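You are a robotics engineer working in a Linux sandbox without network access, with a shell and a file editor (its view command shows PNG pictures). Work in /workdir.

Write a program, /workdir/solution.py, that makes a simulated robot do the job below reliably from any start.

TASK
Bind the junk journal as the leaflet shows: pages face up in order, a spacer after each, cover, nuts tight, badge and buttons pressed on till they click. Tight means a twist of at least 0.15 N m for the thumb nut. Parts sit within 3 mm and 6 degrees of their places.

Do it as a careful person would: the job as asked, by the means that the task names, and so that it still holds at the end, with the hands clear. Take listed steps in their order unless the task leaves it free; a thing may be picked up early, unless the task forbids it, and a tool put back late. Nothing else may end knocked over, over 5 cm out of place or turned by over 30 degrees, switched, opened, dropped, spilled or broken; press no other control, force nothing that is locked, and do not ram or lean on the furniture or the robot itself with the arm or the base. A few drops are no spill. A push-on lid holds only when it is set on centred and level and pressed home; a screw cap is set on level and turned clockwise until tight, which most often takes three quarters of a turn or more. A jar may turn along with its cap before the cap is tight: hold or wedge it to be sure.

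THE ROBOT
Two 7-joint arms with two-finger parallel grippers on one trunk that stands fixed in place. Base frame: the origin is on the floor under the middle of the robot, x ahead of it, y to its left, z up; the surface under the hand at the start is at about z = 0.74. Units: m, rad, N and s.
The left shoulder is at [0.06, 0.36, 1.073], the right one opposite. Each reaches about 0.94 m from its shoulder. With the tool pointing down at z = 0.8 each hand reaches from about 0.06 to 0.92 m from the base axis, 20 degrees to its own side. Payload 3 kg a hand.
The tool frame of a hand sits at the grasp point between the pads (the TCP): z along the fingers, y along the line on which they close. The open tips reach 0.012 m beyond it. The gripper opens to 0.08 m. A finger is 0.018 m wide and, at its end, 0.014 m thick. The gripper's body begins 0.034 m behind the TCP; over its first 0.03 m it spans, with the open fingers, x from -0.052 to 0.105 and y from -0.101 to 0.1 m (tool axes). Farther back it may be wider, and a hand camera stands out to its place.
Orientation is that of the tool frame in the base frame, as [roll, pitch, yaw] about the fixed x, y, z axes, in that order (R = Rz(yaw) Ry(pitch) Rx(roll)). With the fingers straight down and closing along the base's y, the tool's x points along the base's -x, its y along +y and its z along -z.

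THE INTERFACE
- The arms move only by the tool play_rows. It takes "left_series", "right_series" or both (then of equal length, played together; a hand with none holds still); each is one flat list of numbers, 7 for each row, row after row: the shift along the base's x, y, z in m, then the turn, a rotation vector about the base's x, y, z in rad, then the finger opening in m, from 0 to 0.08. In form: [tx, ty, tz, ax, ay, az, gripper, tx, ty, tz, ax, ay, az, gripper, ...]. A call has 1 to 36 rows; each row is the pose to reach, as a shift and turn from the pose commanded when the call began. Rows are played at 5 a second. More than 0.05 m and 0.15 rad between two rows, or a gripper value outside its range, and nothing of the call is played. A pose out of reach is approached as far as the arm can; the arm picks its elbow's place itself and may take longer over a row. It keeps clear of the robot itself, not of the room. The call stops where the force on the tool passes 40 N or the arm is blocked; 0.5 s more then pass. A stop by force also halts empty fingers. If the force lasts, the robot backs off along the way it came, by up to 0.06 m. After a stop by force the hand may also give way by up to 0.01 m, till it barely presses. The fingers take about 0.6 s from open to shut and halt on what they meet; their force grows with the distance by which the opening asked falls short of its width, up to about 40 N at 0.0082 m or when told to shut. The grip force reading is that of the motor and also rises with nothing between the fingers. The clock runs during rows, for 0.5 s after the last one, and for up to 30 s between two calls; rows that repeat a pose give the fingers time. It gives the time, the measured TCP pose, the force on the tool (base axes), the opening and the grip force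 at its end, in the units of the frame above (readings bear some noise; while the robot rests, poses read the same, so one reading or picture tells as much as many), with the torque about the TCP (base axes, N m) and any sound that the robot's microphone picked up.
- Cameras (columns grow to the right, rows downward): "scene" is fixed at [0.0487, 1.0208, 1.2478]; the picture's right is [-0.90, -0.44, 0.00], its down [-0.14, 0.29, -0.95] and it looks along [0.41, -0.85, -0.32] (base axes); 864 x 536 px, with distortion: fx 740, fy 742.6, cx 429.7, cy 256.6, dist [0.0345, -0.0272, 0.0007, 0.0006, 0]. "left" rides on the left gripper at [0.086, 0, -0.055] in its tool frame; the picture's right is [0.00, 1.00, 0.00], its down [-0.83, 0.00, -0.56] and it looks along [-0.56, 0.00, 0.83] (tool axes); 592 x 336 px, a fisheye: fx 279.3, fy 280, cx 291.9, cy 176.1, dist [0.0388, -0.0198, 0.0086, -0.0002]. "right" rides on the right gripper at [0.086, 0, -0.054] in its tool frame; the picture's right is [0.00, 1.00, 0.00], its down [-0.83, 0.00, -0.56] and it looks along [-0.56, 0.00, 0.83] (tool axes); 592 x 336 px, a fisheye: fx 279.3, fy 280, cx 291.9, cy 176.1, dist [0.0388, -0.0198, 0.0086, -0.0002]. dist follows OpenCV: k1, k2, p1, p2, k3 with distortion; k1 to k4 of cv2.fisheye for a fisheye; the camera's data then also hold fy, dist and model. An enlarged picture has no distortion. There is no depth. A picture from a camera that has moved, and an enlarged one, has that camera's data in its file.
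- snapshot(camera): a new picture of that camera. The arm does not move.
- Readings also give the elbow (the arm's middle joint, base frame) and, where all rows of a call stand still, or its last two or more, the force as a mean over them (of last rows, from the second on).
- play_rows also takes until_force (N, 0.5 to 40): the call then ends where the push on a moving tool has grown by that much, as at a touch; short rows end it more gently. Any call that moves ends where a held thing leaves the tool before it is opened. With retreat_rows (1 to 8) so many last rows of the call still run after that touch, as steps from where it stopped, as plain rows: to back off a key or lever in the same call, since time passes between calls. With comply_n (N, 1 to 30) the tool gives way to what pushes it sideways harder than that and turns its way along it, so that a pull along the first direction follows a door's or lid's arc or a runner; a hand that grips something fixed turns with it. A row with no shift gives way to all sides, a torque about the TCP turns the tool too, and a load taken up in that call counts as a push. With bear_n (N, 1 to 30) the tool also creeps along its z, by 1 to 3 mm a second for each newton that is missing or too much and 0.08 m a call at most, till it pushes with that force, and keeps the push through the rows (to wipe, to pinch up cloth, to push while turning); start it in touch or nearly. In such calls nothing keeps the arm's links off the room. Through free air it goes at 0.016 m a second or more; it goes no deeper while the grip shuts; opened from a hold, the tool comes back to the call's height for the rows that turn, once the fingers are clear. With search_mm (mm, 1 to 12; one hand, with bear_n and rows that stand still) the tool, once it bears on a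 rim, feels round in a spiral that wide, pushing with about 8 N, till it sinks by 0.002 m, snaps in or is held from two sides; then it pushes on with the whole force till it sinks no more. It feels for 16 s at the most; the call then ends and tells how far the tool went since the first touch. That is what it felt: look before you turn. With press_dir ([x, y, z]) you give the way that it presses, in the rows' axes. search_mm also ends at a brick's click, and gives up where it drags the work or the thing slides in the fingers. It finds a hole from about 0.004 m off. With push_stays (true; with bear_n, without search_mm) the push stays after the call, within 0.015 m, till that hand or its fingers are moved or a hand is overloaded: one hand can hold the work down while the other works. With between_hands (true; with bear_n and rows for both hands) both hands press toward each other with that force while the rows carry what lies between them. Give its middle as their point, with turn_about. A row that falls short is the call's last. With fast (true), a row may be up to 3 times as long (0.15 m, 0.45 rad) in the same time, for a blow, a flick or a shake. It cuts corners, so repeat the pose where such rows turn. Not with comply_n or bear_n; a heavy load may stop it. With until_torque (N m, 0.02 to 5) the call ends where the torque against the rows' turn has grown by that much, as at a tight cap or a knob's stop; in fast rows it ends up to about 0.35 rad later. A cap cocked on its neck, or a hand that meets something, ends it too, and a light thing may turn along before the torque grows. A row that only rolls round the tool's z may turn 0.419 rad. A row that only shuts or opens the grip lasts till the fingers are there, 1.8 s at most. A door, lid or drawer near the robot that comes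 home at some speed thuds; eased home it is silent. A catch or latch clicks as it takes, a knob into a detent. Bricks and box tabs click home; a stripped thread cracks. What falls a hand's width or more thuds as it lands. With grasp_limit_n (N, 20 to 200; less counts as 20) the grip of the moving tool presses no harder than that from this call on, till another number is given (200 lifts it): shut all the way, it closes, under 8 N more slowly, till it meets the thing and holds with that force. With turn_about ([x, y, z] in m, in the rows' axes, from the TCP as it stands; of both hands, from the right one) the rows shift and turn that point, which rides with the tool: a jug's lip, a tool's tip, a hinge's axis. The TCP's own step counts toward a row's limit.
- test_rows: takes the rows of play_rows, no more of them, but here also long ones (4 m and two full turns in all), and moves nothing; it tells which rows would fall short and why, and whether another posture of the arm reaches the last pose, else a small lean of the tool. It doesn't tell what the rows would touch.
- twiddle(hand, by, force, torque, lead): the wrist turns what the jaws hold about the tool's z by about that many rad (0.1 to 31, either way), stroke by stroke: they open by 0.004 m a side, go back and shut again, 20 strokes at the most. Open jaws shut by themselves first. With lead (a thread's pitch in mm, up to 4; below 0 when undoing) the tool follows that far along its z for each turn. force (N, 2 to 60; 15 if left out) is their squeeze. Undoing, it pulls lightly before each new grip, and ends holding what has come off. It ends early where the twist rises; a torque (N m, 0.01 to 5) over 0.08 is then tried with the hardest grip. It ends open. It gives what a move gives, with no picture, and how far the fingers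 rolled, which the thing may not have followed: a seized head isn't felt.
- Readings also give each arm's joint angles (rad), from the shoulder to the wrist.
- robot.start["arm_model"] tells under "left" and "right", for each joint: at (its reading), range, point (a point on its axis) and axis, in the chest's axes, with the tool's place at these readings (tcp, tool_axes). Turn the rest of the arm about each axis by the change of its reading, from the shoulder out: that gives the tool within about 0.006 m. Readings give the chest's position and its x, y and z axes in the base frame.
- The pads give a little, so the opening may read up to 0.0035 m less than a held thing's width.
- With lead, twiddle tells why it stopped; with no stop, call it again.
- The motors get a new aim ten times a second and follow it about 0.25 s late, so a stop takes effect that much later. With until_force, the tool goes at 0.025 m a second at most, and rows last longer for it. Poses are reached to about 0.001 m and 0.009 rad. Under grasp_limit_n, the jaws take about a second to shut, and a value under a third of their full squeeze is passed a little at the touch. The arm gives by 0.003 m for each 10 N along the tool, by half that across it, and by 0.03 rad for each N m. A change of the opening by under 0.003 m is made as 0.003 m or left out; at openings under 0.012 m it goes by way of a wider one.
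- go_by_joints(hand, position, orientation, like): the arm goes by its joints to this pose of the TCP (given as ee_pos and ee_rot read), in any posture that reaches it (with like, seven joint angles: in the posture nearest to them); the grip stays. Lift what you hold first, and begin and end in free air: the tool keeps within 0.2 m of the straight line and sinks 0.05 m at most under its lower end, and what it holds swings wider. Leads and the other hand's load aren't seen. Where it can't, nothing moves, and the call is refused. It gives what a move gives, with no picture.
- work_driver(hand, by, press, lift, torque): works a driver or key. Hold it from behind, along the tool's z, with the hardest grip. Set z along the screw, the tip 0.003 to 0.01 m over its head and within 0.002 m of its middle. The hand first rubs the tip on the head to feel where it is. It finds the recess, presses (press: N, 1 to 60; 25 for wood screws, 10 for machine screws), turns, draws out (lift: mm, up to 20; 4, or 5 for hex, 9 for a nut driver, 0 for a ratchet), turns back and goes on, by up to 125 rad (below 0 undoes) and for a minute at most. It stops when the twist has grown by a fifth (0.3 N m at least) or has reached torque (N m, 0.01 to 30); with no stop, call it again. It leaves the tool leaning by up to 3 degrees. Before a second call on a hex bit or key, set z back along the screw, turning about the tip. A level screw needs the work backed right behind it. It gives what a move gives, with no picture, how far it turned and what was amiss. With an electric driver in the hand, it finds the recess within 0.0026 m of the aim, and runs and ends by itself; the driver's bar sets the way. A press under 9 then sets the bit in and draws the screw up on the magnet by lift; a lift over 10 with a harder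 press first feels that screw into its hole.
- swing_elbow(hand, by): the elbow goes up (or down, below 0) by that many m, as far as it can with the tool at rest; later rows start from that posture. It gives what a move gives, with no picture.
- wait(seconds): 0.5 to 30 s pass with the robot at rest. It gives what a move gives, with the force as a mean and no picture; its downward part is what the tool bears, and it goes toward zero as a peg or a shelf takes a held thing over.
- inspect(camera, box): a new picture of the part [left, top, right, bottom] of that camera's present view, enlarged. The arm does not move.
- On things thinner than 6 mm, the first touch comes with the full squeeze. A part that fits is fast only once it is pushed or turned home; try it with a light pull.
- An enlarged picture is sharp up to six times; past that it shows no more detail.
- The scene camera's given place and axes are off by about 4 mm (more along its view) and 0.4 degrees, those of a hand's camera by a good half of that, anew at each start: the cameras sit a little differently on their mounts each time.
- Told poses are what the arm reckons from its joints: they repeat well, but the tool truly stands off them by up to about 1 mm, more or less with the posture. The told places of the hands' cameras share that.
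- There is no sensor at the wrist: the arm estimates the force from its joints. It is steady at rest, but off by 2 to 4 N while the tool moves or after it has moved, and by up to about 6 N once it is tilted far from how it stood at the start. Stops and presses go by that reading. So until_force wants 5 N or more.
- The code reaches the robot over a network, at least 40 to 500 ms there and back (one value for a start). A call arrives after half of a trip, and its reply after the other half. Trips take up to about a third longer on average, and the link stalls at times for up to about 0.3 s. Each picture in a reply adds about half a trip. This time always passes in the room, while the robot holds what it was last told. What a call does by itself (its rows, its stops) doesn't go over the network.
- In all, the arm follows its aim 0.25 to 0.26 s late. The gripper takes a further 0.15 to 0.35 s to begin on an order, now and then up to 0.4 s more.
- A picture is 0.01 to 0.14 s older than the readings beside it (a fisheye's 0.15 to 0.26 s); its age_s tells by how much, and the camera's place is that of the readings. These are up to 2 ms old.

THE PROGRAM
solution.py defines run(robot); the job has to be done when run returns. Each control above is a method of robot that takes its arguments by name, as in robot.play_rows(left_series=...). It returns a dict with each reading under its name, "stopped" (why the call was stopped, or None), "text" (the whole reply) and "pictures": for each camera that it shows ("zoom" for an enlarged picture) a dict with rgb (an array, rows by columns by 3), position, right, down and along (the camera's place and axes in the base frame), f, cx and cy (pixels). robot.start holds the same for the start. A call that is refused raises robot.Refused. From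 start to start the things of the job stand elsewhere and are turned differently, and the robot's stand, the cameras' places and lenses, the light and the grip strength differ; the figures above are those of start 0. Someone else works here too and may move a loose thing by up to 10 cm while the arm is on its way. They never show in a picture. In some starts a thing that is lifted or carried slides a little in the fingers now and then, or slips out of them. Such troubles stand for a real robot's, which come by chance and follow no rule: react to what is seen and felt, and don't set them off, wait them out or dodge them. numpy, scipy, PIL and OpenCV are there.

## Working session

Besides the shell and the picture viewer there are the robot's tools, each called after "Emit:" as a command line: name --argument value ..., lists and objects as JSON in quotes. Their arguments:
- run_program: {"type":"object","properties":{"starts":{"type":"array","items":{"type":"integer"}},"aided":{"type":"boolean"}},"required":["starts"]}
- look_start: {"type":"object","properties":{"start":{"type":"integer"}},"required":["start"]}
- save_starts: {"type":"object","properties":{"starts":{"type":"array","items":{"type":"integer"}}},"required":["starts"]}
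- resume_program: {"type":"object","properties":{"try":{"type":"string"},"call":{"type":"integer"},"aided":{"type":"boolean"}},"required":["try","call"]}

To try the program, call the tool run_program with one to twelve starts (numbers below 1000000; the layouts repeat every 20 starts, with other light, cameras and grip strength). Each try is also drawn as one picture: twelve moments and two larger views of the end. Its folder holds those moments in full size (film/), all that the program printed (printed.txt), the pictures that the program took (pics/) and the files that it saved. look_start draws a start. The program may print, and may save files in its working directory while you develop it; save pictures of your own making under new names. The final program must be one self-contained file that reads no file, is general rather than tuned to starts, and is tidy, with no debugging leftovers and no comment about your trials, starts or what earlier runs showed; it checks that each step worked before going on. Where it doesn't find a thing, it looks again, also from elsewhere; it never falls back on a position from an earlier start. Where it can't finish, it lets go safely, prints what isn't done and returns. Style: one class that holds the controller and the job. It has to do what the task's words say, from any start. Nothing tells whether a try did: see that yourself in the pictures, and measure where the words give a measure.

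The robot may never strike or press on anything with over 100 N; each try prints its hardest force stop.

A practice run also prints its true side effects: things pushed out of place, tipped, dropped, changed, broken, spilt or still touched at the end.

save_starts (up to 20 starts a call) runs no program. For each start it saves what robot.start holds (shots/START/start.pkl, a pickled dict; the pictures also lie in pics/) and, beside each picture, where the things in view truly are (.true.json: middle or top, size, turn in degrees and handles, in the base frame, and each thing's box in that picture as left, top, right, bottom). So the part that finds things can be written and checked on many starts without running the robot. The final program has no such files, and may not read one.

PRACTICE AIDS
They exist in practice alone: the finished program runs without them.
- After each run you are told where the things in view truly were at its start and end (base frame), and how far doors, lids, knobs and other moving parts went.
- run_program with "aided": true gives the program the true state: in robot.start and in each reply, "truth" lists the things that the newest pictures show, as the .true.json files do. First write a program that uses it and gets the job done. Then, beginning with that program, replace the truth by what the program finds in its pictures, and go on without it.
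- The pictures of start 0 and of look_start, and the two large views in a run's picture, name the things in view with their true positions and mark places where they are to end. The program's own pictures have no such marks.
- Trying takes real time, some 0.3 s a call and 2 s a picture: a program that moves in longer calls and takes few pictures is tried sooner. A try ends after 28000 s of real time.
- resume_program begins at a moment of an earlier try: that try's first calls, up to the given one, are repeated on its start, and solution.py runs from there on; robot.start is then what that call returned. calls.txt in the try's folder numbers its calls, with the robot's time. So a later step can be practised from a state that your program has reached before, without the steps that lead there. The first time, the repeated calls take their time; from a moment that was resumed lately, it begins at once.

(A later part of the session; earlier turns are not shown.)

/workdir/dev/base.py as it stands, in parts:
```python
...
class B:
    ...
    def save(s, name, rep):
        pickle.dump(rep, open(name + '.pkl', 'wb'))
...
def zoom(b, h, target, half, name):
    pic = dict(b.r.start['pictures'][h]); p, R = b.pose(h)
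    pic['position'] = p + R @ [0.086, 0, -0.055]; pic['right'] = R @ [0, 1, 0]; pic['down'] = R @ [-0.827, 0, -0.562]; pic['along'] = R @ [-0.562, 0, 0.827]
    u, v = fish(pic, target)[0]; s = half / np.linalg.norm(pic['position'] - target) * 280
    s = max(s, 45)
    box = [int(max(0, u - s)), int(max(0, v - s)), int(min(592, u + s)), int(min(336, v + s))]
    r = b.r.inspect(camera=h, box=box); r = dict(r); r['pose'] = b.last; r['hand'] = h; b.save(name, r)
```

Emit:
run_program --starts '[1000,1002,1003,1005,1006,1008,1010,1013,1014,1017,1018,1019]' --aided false

```text
start 1000: the program ran to its end; ended at 1404 s after 684 calls; force stops 0; side effects: none; picture: runs/036_start1000/film.png
truly, at the start (base frame, m): blue page middle [0.67, 0.175, 0.758], turned -90.0 degrees; spacer strip middle [0.505, 0.275, 0.757], turned -90.0 degrees; red page middle [0.67, -0.185, 0.758], turned -90.0 degrees; spacer strip middle [0.505, 0.225, 0.757], turned -90.0 degrees; yellow page middle [0.656, 0.09, 0.758], turned -94.0 degrees; spacer strip middle [0.505, 0.175, 0.757], turned -90.0 degrees; green page middle [0.655, 0.271, 0.758], turned -92.0 degrees; spacer strip middle [0.505, 0.125, 0.757], turned -90.0 degrees; purple page middle [0.68, -0.357, 0.758], turned -86.0 degrees; spacer strip middle [0.505, 0.075, 0.757], turned -90.0 degrees; front cover middle [0.675, -0.269, 0.758], turned -83.0 degrees; thumb nut middle [0.57, 0.024, 0.746], turned -37.0 degrees; thumb nut middle [0.51, -0.116, 0.746], turned -78.0 degrees; mask badge middle [0.535, -0.463, 0.744], turned -122.0 degrees; bone button middle [0.553, -0.294, 0.744], turned -8.0 degrees; bone button middle [0.434, -0.232, 0.744], turned -112.0 degrees
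truly, at the end (base frame, m): blue page middle [0.631, -0.05, 0.764], turned -90.0 degrees; spacer strip middle [0.63, -0.031, 0.765], turned -90.0 degrees; red page middle [0.63, -0.051, 0.773], turned -90.0 degrees; spacer strip middle [0.63, -0.031, 0.799], turned -90.0 degrees; yellow page middle [0.63, -0.051, 0.781], turned -90.0 degrees; spacer strip middle [0.63, -0.032, 0.782], turned -90.0 degrees; green page middle [0.63, -0.05, 0.789], turned -90.0 degrees; spacer strip middle [0.63, -0.032, 0.774], turned -90.0 degrees; purple page middle [0.63, -0.05, 0.798], turned -90.0 degrees; spacer strip middle [0.63, -0.031, 0.791], turned -90.0 degrees; front cover middle [0.631, -0.05, 0.807], turned -90.0 degrees; thumb nut middle [0.588, -0.032, 0.812], turned 158.0 degrees; thumb nut middle [0.672, -0.031, 0.812], turned -168.0 degrees; mask badge middle [0.631, -0.059, 0.81], turned -90.0 degrees; bone button middle [0.678, -0.061, 0.811], turned -38.0 degrees; bone button middle [0.584, -0.061, 0.811], turned -61.0 degrees
The journal is bound.

start 1002: the program ran to its end; ended at 2594 s after 1191 calls; force stops 9, the hardest at 51 N; side effects: tj back tipped; picture: runs/036_start1002/film.png
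truly, at the start (base frame, m): blue page middle [0.559, 0.175, 0.758], turned -86.0 degrees; spacer strip middle [0.405, 0.275, 0.757], turned -90.0 degrees; red page middle [0.566, -0.186, 0.758], turned -88.0 degrees; spacer strip middle [0.405, 0.225, 0.757], turned -90.0 degrees; yellow page middle [0.558, 0.086, 0.758], turned -90.0 degrees; spacer strip middle [0.405, 0.175, 0.757], turned -90.0 degrees; green page middle [0.574, 0.257, 0.758], turned -86.0 degrees; spacer strip middle [0.405, 0.125, 0.757], turned -90.0 degrees; purple page middle [0.577, -0.359, 0.758], turned -91.0 degrees; spacer strip middle [0.405, 0.075, 0.757], turned -90.0 degrees; front cover middle [0.554, -0.276, 0.758], turned -86.0 degrees; thumb nut middle [0.317, -0.019, 0.746], turned 22.0 degrees; thumb nut middle [0.364, -0.377, 0.746], turned -71.0 degrees; mask badge middle [0.333, -0.132, 0.744], turned -173.0 degrees; bone button middle [0.413, -0.355, 0.744], turned -29.0 degrees; bone button middle [0.399, -0.056, 0.744], turned 82.0 degrees
truly, at the end (base frame, m): blue page middle [0.562, 0.01, 0.769], turned -93.0 degrees; spacer strip middle [0.563, 0.013, 0.75], turned -98.0 degrees; red page middle [0.563, 0.018, 0.769], turned -94.0 degrees; spacer strip middle [0.565, 0.038, 0.753], turned -94.0 degrees; yellow page middle [0.563, 0.026, 0.77], turned -94.0 degrees; spacer strip middle [0.564, 0.03, 0.752], turned -94.0 degrees; green page middle [0.564, 0.035, 0.772], turned -94.0 degrees; spacer strip middle [0.563, 0.022, 0.751], turned -94.0 degrees; purple page middle [0.565, 0.043, 0.773], turned -94.0 degrees; spacer strip middle [0.565, 0.047, 0.754], turned -92.0 degrees; front cover middle [0.566, 0.052, 0.774], turned -94.0 degrees; thumb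 nut middle [0.608, 0.057, 0.756], turned -5.0 degrees; thumb nut middle [0.524, 0.062, 0.756], turned -30.0 degrees; mask badge middle [0.566, 0.054, 0.783], turned -98.0 degrees; bone button middle [0.413, -0.355, 0.744], turned -29.0 degrees; bone button middle [0.613, 0.051, 0.785], turned 0.0 degrees
The cover got away.
The button got away.
Stopped: the button could not be picked up. Not fitted: button.

start 1003: the program ran to its end; ended at 1530 s after 650 calls; force stops 0; side effects: none; picture: runs/036_start1003/film.png
truly, at the start (base frame, m): blue page middle [0.571, 0.069, 0.758], turned -92.0 degrees; spacer strip middle [0.405, 0.175, 0.757], turned -90.0 degrees; red page middle [0.565, -0.292, 0.758], turned -90.0 degrees; spacer strip middle [0.405, 0.125, 0.757], turned -90.0 degrees; yellow page middle [0.57, -0.015, 0.758], turned -90.0 degrees; spacer strip middle [0.405, 0.075, 0.757], turned -90.0 degrees; green page middle [0.563, 0.164, 0.758], turned -95.0 degrees; spacer strip middle [0.405, 0.025, 0.757], turned -90.0 degrees; purple page middle [0.57, -0.465, 0.758], turned -90.0 degrees; spacer strip middle [0.405, -0.025, 0.757], turned -90.0 degrees; front cover middle [0.564, -0.381, 0.758], turned -86.0 degrees; thumb nut middle [0.628, -0.081, 0.746], turned 59.0 degrees; thumb nut middle [0.339, -0.397, 0.746], turned -175.0 degrees; mask badge middle [0.541, -0.226, 0.744], turned -63.0 degrees; bone button middle [0.368, -0.204, 0.744], turned 132.0 degrees; bone button middle [0.414, -0.319, 0.744], turned 21.0 degrees
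truly, at the end (base frame, m): blue page middle [0.53, -0.15, 0.764], turned -90.0 degrees; spacer strip middle [0.53, -0.131, 0.765], turned -90.0 degrees; red page middle [0.53, -0.15, 0.773], turned -90.0 degrees; spacer strip middle [0.53, -0.131, 0.799], turned -90.0 degrees; yellow page middle [0.53, -0.15, 0.781], turned -90.0 degrees; spacer strip middle [0.53, -0.131, 0.774], turned -90.0 degrees; green page middle [0.53, -0.15, 0.789], turned -90.0 degrees; spacer strip middle [0.53, -0.131, 0.782], turned -90.0 degrees; purple page middle [0.53, -0.15, 0.798], turned -90.0 degrees; spacer strip middle [0.53, -0.131, 0.791], turned -90.0 degrees; front cover middle [0.53, -0.15, 0.807], turned -90.0 degrees; thumb nut middle [0.488, -0.131, 0.812], turned -28.0 degrees; thumb nut middle [0.572, -0.131, 0.812], turned -146.0 degrees; mask badge middle [0.53, -0.159, 0.81], turned -91.0 degrees; bone button middle [0.483, -0.161, 0.811], turned -177.0 degrees; bone button middle [0.577, -0.161, 0.811], turned -30.0 degrees
The journal is bound.

start 1005: the program ran to its end; ended at 1524 s after 639 calls; force stops 0; side effects: none; picture: runs/036_start1005/film.png
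truly, at the start (base frame, m): blue page middle [0.52, 0.224, 0.758], turned -94.0 degrees; spacer strip middle [0.355, 0.325, 0.757], turned -90.0 degrees; red page middle [0.508, -0.141, 0.758], turned -83.0 degrees; spacer strip middle [0.355, 0.275, 0.757], turned -90.0 degrees; yellow page middle [0.516, 0.132, 0.758], turned -81.0 degrees; spacer strip middle [0.355, 0.225, 0.757], turned -90.0 degrees; green page middle [0.53, 0.308, 0.758], turned -91.0 degrees; spacer strip middle [0.355, 0.188, 0.748], turned -89.0 degrees; purple page middle [0.534, -0.316, 0.758], turned -88.0 degrees; spacer strip middle [0.355, 0.125, 0.757], turned -90.0 degrees; front cover middle [0.518, -0.226, 0.758], turned -87.0 degrees; thumb nut middle [0.495, -0.423, 0.746], turned -137.0 degrees; thumb nut middle [0.386, -0.406, 0.746], turned -59.0 degrees; mask badge middle [0.327, -0.023, 0.744], turned 60.0 degrees; bone button middle [0.438, -0.375, 0.744], turned 144.0 degrees; bone button middle [0.378, -0.179, 0.744], turned 141.0 degrees
truly, at the end (base frame, m): blue page middle [0.48, -0.001, 0.764], turned -90.0 degrees; spacer strip middle [0.48, 0.019, 0.765], turned -90.0 degrees; red page middle [0.48, 0.0, 0.773], turned -90.0 degrees; spacer strip middle [0.48, 0.018, 0.791], turned -90.0 degrees; yellow page middle [0.48, -0.001, 0.781], turned -90.0 degrees; spacer strip middle [0.479, 0.019, 0.774], turned -90.0 degrees; green page middle [0.48, -0.001, 0.789], turned -90.0 degrees; spacer strip middle [0.48, 0.018, 0.782], turned -90.0 degrees; purple page middle [0.48, -0.001, 0.798], turned -90.0 degrees; spacer strip middle [0.48, 0.019, 0.799], turned -90.0 degrees; front cover middle [0.48, 0.0, 0.807], turned -90.0 degrees; thumb nut middle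 [0.438, 0.019, 0.812], turned -147.0 degrees; thumb nut middle [0.522, 0.019, 0.812], turned -81.0 degrees; mask badge middle [0.48, -0.009, 0.81], turned -90.0 degrees; bone button middle [0.433, -0.011, 0.811], turned -156.0 degrees; bone button middle [0.527, -0.011, 0.811], turned 91.0 degrees
The spacer got away.
The journal is bound.

start 1006: the program ran to its end; ended at 1340 s after 633 calls; force stops 0; side effects: none; picture: runs/036_start1006/film.png
truly, at the start (base frame, m): blue page middle [0.526, 0.169, 0.758], turned -84.0 degrees; spacer strip middle [0.355, 0.275, 0.757], turned -90.0 degrees; red page middle [0.52, -0.185, 0.758], turned -90.0 degrees; spacer strip middle [0.355, 0.225, 0.757], turned -90.0 degrees; yellow page middle [0.508, 0.089, 0.758], turned -91.0 degrees; spacer strip middle [0.355, 0.175, 0.757], turned -90.0 degrees; green page middle [0.537, 0.255, 0.758], turned -95.0 degrees; spacer strip middle [0.355, 0.125, 0.757], turned -90.0 degrees; purple page middle [0.509, -0.367, 0.758], turned -94.0 degrees; spacer strip middle [0.355, 0.075, 0.757], turned -90.0 degrees; front cover middle [0.515, -0.281, 0.758], turned -87.0 degrees; thumb nut middle [0.413, -0.227, 0.746], turned -26.0 degrees; thumb nut middle [0.35, -0.16, 0.746], turned 69.0 degrees; mask badge middle [0.411, -0.167, 0.744], turned 136.0 degrees; bone button middle [0.276, -0.309, 0.744], turned 45.0 degrees; bone button middle [0.405, -0.322, 0.744], turned -99.0 degrees
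truly, at the end (base frame, m): blue page middle [0.48, -0.05, 0.764], turned -90.0 degrees; spacer strip middle [0.48, -0.032, 0.765], turned -90.0 degrees; red page middle [0.48, -0.05, 0.773], turned -90.0 degrees; spacer strip middle [0.481, -0.032, 0.799], turned -90.0 degrees; yellow page middle [0.481, -0.05, 0.781], turned -90.0 degrees; spacer strip middle [0.48, -0.031, 0.774], turned -90.0 degrees; green page middle [0.48, -0.05, 0.789], turned -90.0 degrees; spacer strip middle [0.48, -0.031, 0.782], turned -90.0 degrees; purple page middle [0.481, -0.05, 0.798], turned -90.0 degrees; spacer strip middle [0.481, -0.031, 0.791], turned -90.0 degrees; front cover middle [0.481, -0.05, 0.807], turned -90.0 degrees; thumb nut middle [0.438, -0.031, 0.812], turned -67.0 degrees; thumb nut middle [0.522, -0.031, 0.812], turned 65.0 degrees; mask badge middle [0.481, -0.059, 0.81], turned -91.0 degrees; bone button middle [0.434, -0.061, 0.811], turned 49.0 degrees; bone button middle [0.528, -0.061, 0.811], turned -149.0 degrees
The journal is bound.

start 1008: the program ran to its end; ended at 1297 s after 659 calls; force stops 2, the hardest at 40 N; side effects: none; picture: runs/036_start1008/film.png
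truly, at the start (base frame, m): blue page middle [0.606, 0.026, 0.758], turned -84.0 degrees; spacer strip middle [0.455, 0.125, 0.757], turned -90.0 degrees; red page middle [0.619, -0.333, 0.758], turned -84.0 degrees; spacer strip middle [0.455, 0.075, 0.757], turned -90.0 degrees; yellow page middle [0.628, -0.061, 0.758], turned -85.0 degrees; spacer strip middle [0.455, 0.025, 0.757], turned -90.0 degrees; green page middle [0.626, 0.112, 0.758], turned -94.0 degrees; spacer strip middle [0.455, -0.012, 0.748], turned -90.0 degrees; purple page middle [0.613, -0.513, 0.758], turned -83.0 degrees; spacer strip middle [0.455, -0.075, 0.757], turned -90.0 degrees; front cover middle [0.619, -0.424, 0.758], turned -93.0 degrees; thumb nut middle [0.488, -0.293, 0.746], turned -49.0 degrees; thumb nut middle [0.579, -0.619, 0.746], turned -80.0 degrees; mask badge middle [0.39, -0.271, 0.744], turned 70.0 degrees; bone button middle [0.358, -0.155, 0.744], turned 58.0 degrees; bone button middle [0.36, -0.469, 0.744], turned 66.0 degrees
truly, at the end (base frame, m): blue page middle [0.58, -0.2, 0.764], turned -90.0 degrees; spacer strip middle [0.58, -0.181, 0.765], turned -90.0 degrees; red page middle [0.58, -0.2, 0.773], turned -90.0 degrees; spacer strip middle [0.58, -0.181, 0.791], turned -90.0 degrees; yellow page middle [0.58, -0.2, 0.781], turned -90.0 degrees; spacer strip middle [0.58, -0.181, 0.774], turned -90.0 degrees; green page middle [0.58, -0.2, 0.789], turned -90.0 degrees; spacer strip middle [0.58, -0.181, 0.782], turned -90.0 degrees; purple page middle [0.58, -0.2, 0.798], turned -90.0 degrees; spacer strip middle [0.58, -0.181, 0.799], turned -90.0 degrees; front cover middle [0.58, -0.2, 0.807], turned -90.0 degrees; thumb nut middle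 [0.622, -0.181, 0.812], turned -128.0 degrees; thumb nut middle [0.538, -0.181, 0.812], turned -155.0 degrees; mask badge middle [0.58, -0.209, 0.81], turned -90.0 degrees; bone button middle [0.627, -0.211, 0.811], turned 40.0 degrees; bone button middle [0.533, -0.211, 0.811], turned 116.0 degrees
The journal is bound.

start 1010: the program ran to its end; ended at 1236 s after 600 calls; force stops 0; side effects: none; picture: runs/036_start1010/film.png
truly, at the start (base frame, m): blue page middle [0.56, 0.032, 0.758], turned -89.0 degrees; spacer strip middle [0.405, 0.125, 0.757], turned -90.0 degrees; red page middle [0.557, -0.335, 0.758], turned -91.0 degrees; spacer strip middle [0.405, 0.075, 0.757], turned -90.0 degrees; yellow page middle [0.558, -0.055, 0.758], turned -88.0 degrees; spacer strip middle [0.405, 0.025, 0.757], turned -90.0 degrees; green page middle [0.573, 0.111, 0.758], turned -91.0 degrees; spacer strip middle [0.405, -0.025, 0.757], turned -90.0 degrees; purple page middle [0.57, -0.515, 0.758], turned -90.0 degrees; spacer strip middle [0.405, -0.075, 0.757], turned -90.0 degrees; front cover middle [0.579, -0.428, 0.758], turned -100.0 degrees; thumb nut middle [0.445, -0.497, 0.746], turned 158.0 degrees; thumb nut middle [0.36, -0.226, 0.746], turned 143.0 degrees; mask badge middle [0.443, -0.349, 0.744], turned -46.0 degrees; bone button middle [0.551, -0.266, 0.744], turned 101.0 degrees; bone button middle [0.416, -0.603, 0.744], turned 93.0 degrees
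truly, at the end (base frame, m): blue page middle [0.53, -0.201, 0.764], turned -90.0 degrees; spacer strip middle [0.529, -0.181, 0.765], turned -90.0 degrees; red page middle [0.53, -0.2, 0.773], turned -90.0 degrees; spacer strip middle [0.53, -0.181, 0.799], turned -90.0 degrees; yellow page middle [0.53, -0.2, 0.781], turned -90.0 degrees; spacer strip middle [0.529, -0.182, 0.774], turned -90.0 degrees; green page middle [0.53, -0.2, 0.789], turned -90.0 degrees; spacer strip middle [0.53, -0.181, 0.782], turned -90.0 degrees; purple page middle [0.53, -0.2, 0.798], turned -90.0 degrees; spacer strip middle [0.53, -0.181, 0.791], turned -90.0 degrees; front cover middle [0.53, -0.2, 0.807], turned -90.0 degrees; thumb nut middle [0.488, -0.181, 0.812], turned 107.0 degrees; thumb nut middle [0.572, -0.181, 0.812], turned 117.0 degrees; mask badge middle [0.53, -0.209, 0.81], turned -91.0 degrees; bone button middle [0.577, -0.211, 0.811], turned 142.0 degrees; bone button middle [0.483, -0.211, 0.811], turned 143.0 degrees
The journal is bound.

start 1013: the program ran to its end; ended at 1193 s after 583 calls; force stops 0; side effects: none; picture: runs/036_start1013/film.png
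truly, at the start (base frame, m): blue page middle [0.503, 0.133, 0.758], turned -85.0 degrees; spacer strip middle [0.355, 0.225, 0.757], turned -90.0 degrees; red page middle [0.518, -0.235, 0.758], turned -80.0 degrees; spacer strip middle [0.355, 0.175, 0.757], turned -90.0 degrees; yellow page middle [0.512, 0.032, 0.758], turned -98.0 degrees; spacer strip middle [0.355, 0.125, 0.757], turned -90.0 degrees; green page middle [0.528, 0.219, 0.758], turned -95.0 degrees; spacer strip middle [0.355, 0.075, 0.757], turned -90.0 degrees; purple page middle [0.505, -0.423, 0.758], turned -90.0 degrees; spacer strip middle [0.355, 0.025, 0.757], turned -90.0 degrees; front cover middle [0.516, -0.329, 0.758], turned -93.0 degrees; thumb nut middle [0.346, -0.253, 0.746], turned 141.0 degrees; thumb nut middle [0.286, -0.169, 0.746], turned 86.0 degrees; mask badge middle [0.393, -0.421, 0.744], turned -35.0 degrees; bone button middle [0.344, -0.127, 0.744], turned 88.0 degrees; bone button middle [0.284, -0.065, 0.744], turned 110.0 degrees
truly, at the end (base frame, m): blue page middle [0.48, -0.101, 0.764], turned -90.0 degrees; spacer strip middle [0.48, -0.081, 0.791], turned -90.0 degrees; red page middle [0.48, -0.101, 0.773], turned -90.0 degrees; spacer strip middle [0.479, -0.081, 0.782], turned -90.0 degrees; yellow page middle [0.479, -0.101, 0.781], turned -90.0 degrees; spacer strip middle [0.479, -0.081, 0.774], turned -90.0 degrees; green page middle [0.48, -0.1, 0.789], turned -90.0 degrees; spacer strip middle [0.48, -0.081, 0.799], turned -90.0 degrees; purple page middle [0.48, -0.1, 0.798], turned -90.0 degrees; spacer strip middle [0.479, -0.082, 0.765], turned -90.0 degrees; front cover middle [0.48, -0.1, 0.807], turned -90.0 degrees; thumb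 nut middle [0.522, -0.081, 0.812], turned 121.0 degrees; thumb nut middle [0.438, -0.081, 0.812], turned 80.0 degrees; mask badge middle [0.48, -0.109, 0.81], turned -90.0 degrees; bone button middle [0.433, -0.111, 0.811], turned 138.0 degrees; bone button middle [0.527, -0.111, 0.811], turned 59.0 degrees
The blue page got away.
The journal is bound.

start 1014: the program ran to its end; ended at 1224 s after 588 calls; force stops 0; side effects: none; picture: runs/036_start1014/film.png
truly, at the start (base frame, m): blue page middle [0.554, 0.028, 0.758], turned -96.0 degrees; spacer strip middle [0.405, 0.125, 0.757], turned -90.0 degrees; red page middle [0.574, -0.328, 0.758], turned -89.0 degrees; spacer strip middle [0.405, 0.075, 0.757], turned -90.0 degrees; yellow page middle [0.563, -0.058, 0.758], turned -97.0 degrees; spacer strip middle [0.405, 0.025, 0.757], turned -90.0 degrees; green page middle [0.57, 0.115, 0.758], turned -90.0 degrees; spacer strip middle [0.405, -0.025, 0.757], turned -90.0 degrees; purple page middle [0.555, -0.518, 0.758], turned -96.0 degrees; spacer strip middle [0.405, -0.075, 0.757], turned -90.0 degrees; front cover middle [0.568, -0.431, 0.758], turned -91.0 degrees; thumb nut middle [0.437, -0.375, 0.746], turned -131.0 degrees; thumb nut middle [0.47, -0.307, 0.746], turned -136.0 degrees; mask badge middle [0.679, -0.56, 0.744], turned 11.0 degrees; bone button middle [0.435, -0.428, 0.744], turned -18.0 degrees; bone button middle [0.393, -0.252, 0.744], turned 48.0 degrees
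truly, at the end (base frame, m): blue page middle [0.53, -0.2, 0.764], turned -90.0 degrees; spacer strip middle [0.53, -0.181, 0.765], turned -90.0 degrees; red page middle [0.53, -0.199, 0.773], turned -90.0 degrees; spacer strip middle [0.53, -0.181, 0.799], turned -90.0 degrees; yellow page middle [0.53, -0.2, 0.781], turned -90.0 degrees; spacer strip middle [0.53, -0.18, 0.774], turned -90.0 degrees; green page middle [0.53, -0.199, 0.789], turned -90.0 degrees; spacer strip middle [0.53, -0.18, 0.782], turned -90.0 degrees; purple page middle [0.53, -0.199, 0.798], turned -90.0 degrees; spacer strip middle [0.53, -0.181, 0.791], turned -90.0 degrees; front cover middle [0.531, -0.199, 0.807], turned -90.0 degrees; thumb nut middle [0.488, -0.181, 0.812], turned -164.0 degrees; thumb nut middle [0.572, -0.181, 0.812], turned 46.0 degrees; mask badge middle [0.531, -0.208, 0.81], turned -90.0 degrees; bone button middle [0.484, -0.211, 0.811], turned 32.0 degrees; bone button middle [0.578, -0.21, 0.811], turned -3.0 degrees
The journal is bound.

start 1017: the program ran to its end; ended at 1346 s after 604 calls; force stops 0; side effects: none; picture: runs/036_start1017/film.png
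truly, at the start (base frame, m): blue page middle [0.659, 0.071, 0.758], turned -86.0 degrees; spacer strip middle [0.505, 0.175, 0.757], turned -90.0 degrees; red page middle [0.683, -0.296, 0.758], turned -92.0 degrees; spacer strip middle [0.505, 0.125, 0.757], turned -90.0 degrees; yellow page middle [0.679, -0.008, 0.758], turned -91.0 degrees; spacer strip middle [0.505, 0.075, 0.757], turned -90.0 degrees; green page middle [0.681, 0.164, 0.758], turned -91.0 degrees; spacer strip middle [0.505, 0.025, 0.757], turned -90.0 degrees; purple page middle [0.67, -0.465, 0.758], turned -90.0 degrees; spacer strip middle [0.505, -0.025, 0.757], turned -90.0 degrees; front cover middle [0.669, -0.384, 0.758], turned -85.0 degrees; thumb nut middle [0.572, -0.068, 0.746], turned 67.0 degrees; thumb nut middle [0.442, -0.375, 0.746], turned -172.0 degrees; mask badge middle [0.507, -0.509, 0.744], turned 130.0 degrees; bone button middle [0.527, -0.325, 0.744], turned 30.0 degrees; bone button middle [0.42, -0.062, 0.744], turned -158.0 degrees
truly, at the end (base frame, m): blue page middle [0.629, -0.15, 0.764], turned -90.0 degrees; spacer strip middle [0.63, -0.132, 0.791], turned -90.0 degrees; red page middle [0.63, -0.151, 0.773], turned -90.0 degrees; spacer strip middle [0.63, -0.132, 0.782], turned -90.0 degrees; yellow page middle [0.63, -0.151, 0.781], turned -90.0 degrees; spacer strip middle [0.63, -0.132, 0.774], turned -90.0 degrees; green page middle [0.63, -0.151, 0.789], turned -90.0 degrees; spacer strip middle [0.63, -0.132, 0.799], turned -90.0 degrees; purple page middle [0.629, -0.151, 0.798], turned -90.0 degrees; spacer strip middle [0.629, -0.131, 0.765], turned -90.0 degrees; front cover middle [0.629, -0.15, 0.807], turned -90.0 degrees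; thumb nut middle [0.588, -0.132, 0.812], turned -62.0 degrees; thumb nut middle [0.672, -0.131, 0.812], turned 55.0 degrees; mask badge middle [0.629, -0.159, 0.81], turned -90.0 degrees; bone button middle [0.676, -0.161, 0.811], turned -20.0 degrees; bone button middle [0.582, -0.161, 0.811], turned -68.0 degrees
The journal is bound.

start 1018: the program ran to its end; ended at 1327 s after 644 calls; force stops 0; side effects: none; picture: runs/036_start1018/film.png
truly, at the start (base frame, m): blue page middle [0.755, 0.181, 0.758], turned -94.0 degrees; spacer strip middle [0.605, 0.275, 0.757], turned -90.0 degrees; red page middle [0.755, -0.187, 0.758], turned -85.0 degrees; spacer strip middle [0.605, 0.225, 0.757], turned -90.0 degrees; yellow page middle [0.778, 0.08, 0.758], turned -85.0 degrees; spacer strip middle [0.605, 0.175, 0.757], turned -90.0 degrees; green page middle [0.76, 0.272, 0.758], turned -89.0 degrees; spacer strip middle [0.605, 0.125, 0.757], turned -90.0 degrees; purple page middle [0.786, -0.361, 0.758], turned -96.0 degrees; spacer strip middle [0.605, 0.075, 0.757], turned -90.0 degrees; front cover middle [0.773, -0.27, 0.758], turned -95.0 degrees; thumb nut middle [0.518, -0.003, 0.746], turned 100.0 degrees; thumb nut middle [0.526, -0.307, 0.746], turned 38.0 degrees; mask badge middle [0.609, -0.093, 0.744], turned 80.0 degrees; bone button middle [0.808, -0.453, 0.744], turned -48.0 degrees; bone button middle [0.591, -0.032, 0.744], turned 54.0 degrees
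truly, at the end (base frame, m): blue page middle [0.73, -0.051, 0.764], turned -90.0 degrees; spacer strip middle [0.729, -0.032, 0.765], turned -90.0 degrees; red page middle [0.73, -0.051, 0.773], turned -90.0 degrees; spacer strip middle [0.73, -0.031, 0.799], turned -90.0 degrees; yellow page middle [0.729, -0.05, 0.781], turned -90.0 degrees; spacer strip middle [0.73, -0.031, 0.782], turned -90.0 degrees; green page middle [0.73, -0.05, 0.789], turned -90.0 degrees; spacer strip middle [0.729, -0.031, 0.774], turned -89.0 degrees; purple page middle [0.73, -0.05, 0.798], turned -90.0 degrees; spacer strip middle [0.729, -0.031, 0.791], turned -90.0 degrees; front cover middle [0.73, -0.05, 0.807], turned -90.0 degrees; thumb nut middle [0.772, -0.032, 0.812], turned 83.0 degrees; thumb nut middle [0.688, -0.032, 0.812], turned 11.0 degrees; mask badge middle [0.73, -0.059, 0.81], turned -90.0 degrees; bone button middle [0.683, -0.061, 0.811], turned 51.0 degrees; bone button middle [0.777, -0.061, 0.811], turned 4.0 degrees
The journal is bound.

start 1019: the program ran to its end; ended at 1242 s after 589 calls; force stops 0; side effects: none; picture: runs/036_start1019/film.png
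truly, at the start (base frame, m): blue page middle [0.668, 0.08, 0.758], turned -80.0 degrees; spacer strip middle [0.505, 0.175, 0.757], turned -90.0 degrees; red page middle [0.671, -0.283, 0.758], turned -84.0 degrees; spacer strip middle [0.505, 0.125, 0.757], turned -90.0 degrees; yellow page middle [0.675, -0.013, 0.758], turned -88.0 degrees; spacer strip middle [0.505, 0.075, 0.757], turned -90.0 degrees; green page middle [0.67, 0.168, 0.758], turned -92.0 degrees; spacer strip middle [0.505, 0.025, 0.757], turned -90.0 degrees; purple page middle [0.675, -0.469, 0.758], turned -86.0 degrees; spacer strip middle [0.505, -0.025, 0.757], turned -90.0 degrees; front cover middle [0.687, -0.373, 0.758], turned -83.0 degrees; thumb nut middle [0.757, -0.084, 0.746], turned 160.0 degrees; thumb nut middle [0.455, -0.136, 0.746], turned -122.0 degrees; mask badge middle [0.494, -0.349, 0.744], turned 77.0 degrees; bone button middle [0.45, -0.087, 0.744], turned 128.0 degrees; bone button middle [0.563, -0.304, 0.744], turned -144.0 degrees
truly, at the end (base frame, m): blue page middle [0.63, -0.15, 0.764], turned -90.0 degrees; spacer strip middle [0.631, -0.131, 0.765], turned -90.0 degrees; red page middle [0.63, -0.15, 0.773], turned -90.0 degrees; spacer strip middle [0.63, -0.13, 0.799], turned -90.0 degrees; yellow page middle [0.63, -0.15, 0.781], turned -90.0 degrees; spacer strip middle [0.63, -0.131, 0.774], turned -90.0 degrees; green page middle [0.63, -0.149, 0.789], turned -90.0 degrees; spacer strip middle [0.63, -0.131, 0.782], turned -90.0 degrees; purple page middle [0.63, -0.149, 0.798], turned -90.0 degrees; spacer strip middle [0.63, -0.131, 0.791], turned -90.0 degrees; front cover middle [0.63, -0.149, 0.807], turned -90.0 degrees; thumb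 nut middle [0.588, -0.131, 0.812], turned 11.0 degrees; thumb nut middle [0.672, -0.131, 0.812], turned -173.0 degrees; mask badge middle [0.63, -0.158, 0.81], turned -90.0 degrees; bone button middle [0.583, -0.16, 0.811], turned 178.0 degrees; bone button middle [0.677, -0.161, 0.811], turned 167.0 degrees
The journal is bound.
```

```bash
cd /workdir; cmp solution.py old/solution_036.py && echo same; cat > dev/sheet.py <<'EOF'
import glob, sys
from PIL import Image, ImageDraw
run, lo, hi, w, cols = sys.argv[1], int(sys.argv[2]), int(sys.argv[3]), int(sys.argv[4]), int(sys.argv[5])
num = lambda p: int(p.split('/')[-1].split('_')[0])
f = [p for p in sorted(glob.glob(f'/workdir/runs/{run}/pics/*zoom.png'), key=num) if lo <= num(p) <= hi]
sheet = Image.new('RGB', (cols*w, w*((len(f)+cols-1)//cols)), 'white')
for i, p in enumerate(f):
    im = Image.open(p).convert('RGB'); im.thumbnail((w, w)); im = im.point(lambda v: int(255*(v/255)**0.7))
    ImageDraw.Draw(im).text((2, 2), str(num(p)), fill='cyan')
    sheet.paste(im, (w*(i % cols), w*(i//cols)))
sheet.save('/workdir/dev/sheet.png'); print(len(f))
EOF
python3 dev/sheet.py 036_start1002 380 1400 120 16; grep twiddle runs/036_start1002/calls.txt | tr '\n' ' '
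```

```text
same
275
453 806.9 s twiddle 458 851.9 s twiddle 463 905.2 s twiddle 465 944.3 s twiddle 470 961.7 s twiddle 505 1052.2 s twiddle 510 1097.6 s twiddle 515 1151.1 s twiddle 517 1190.7 s twiddle 519 1204.0 s twiddle 
```

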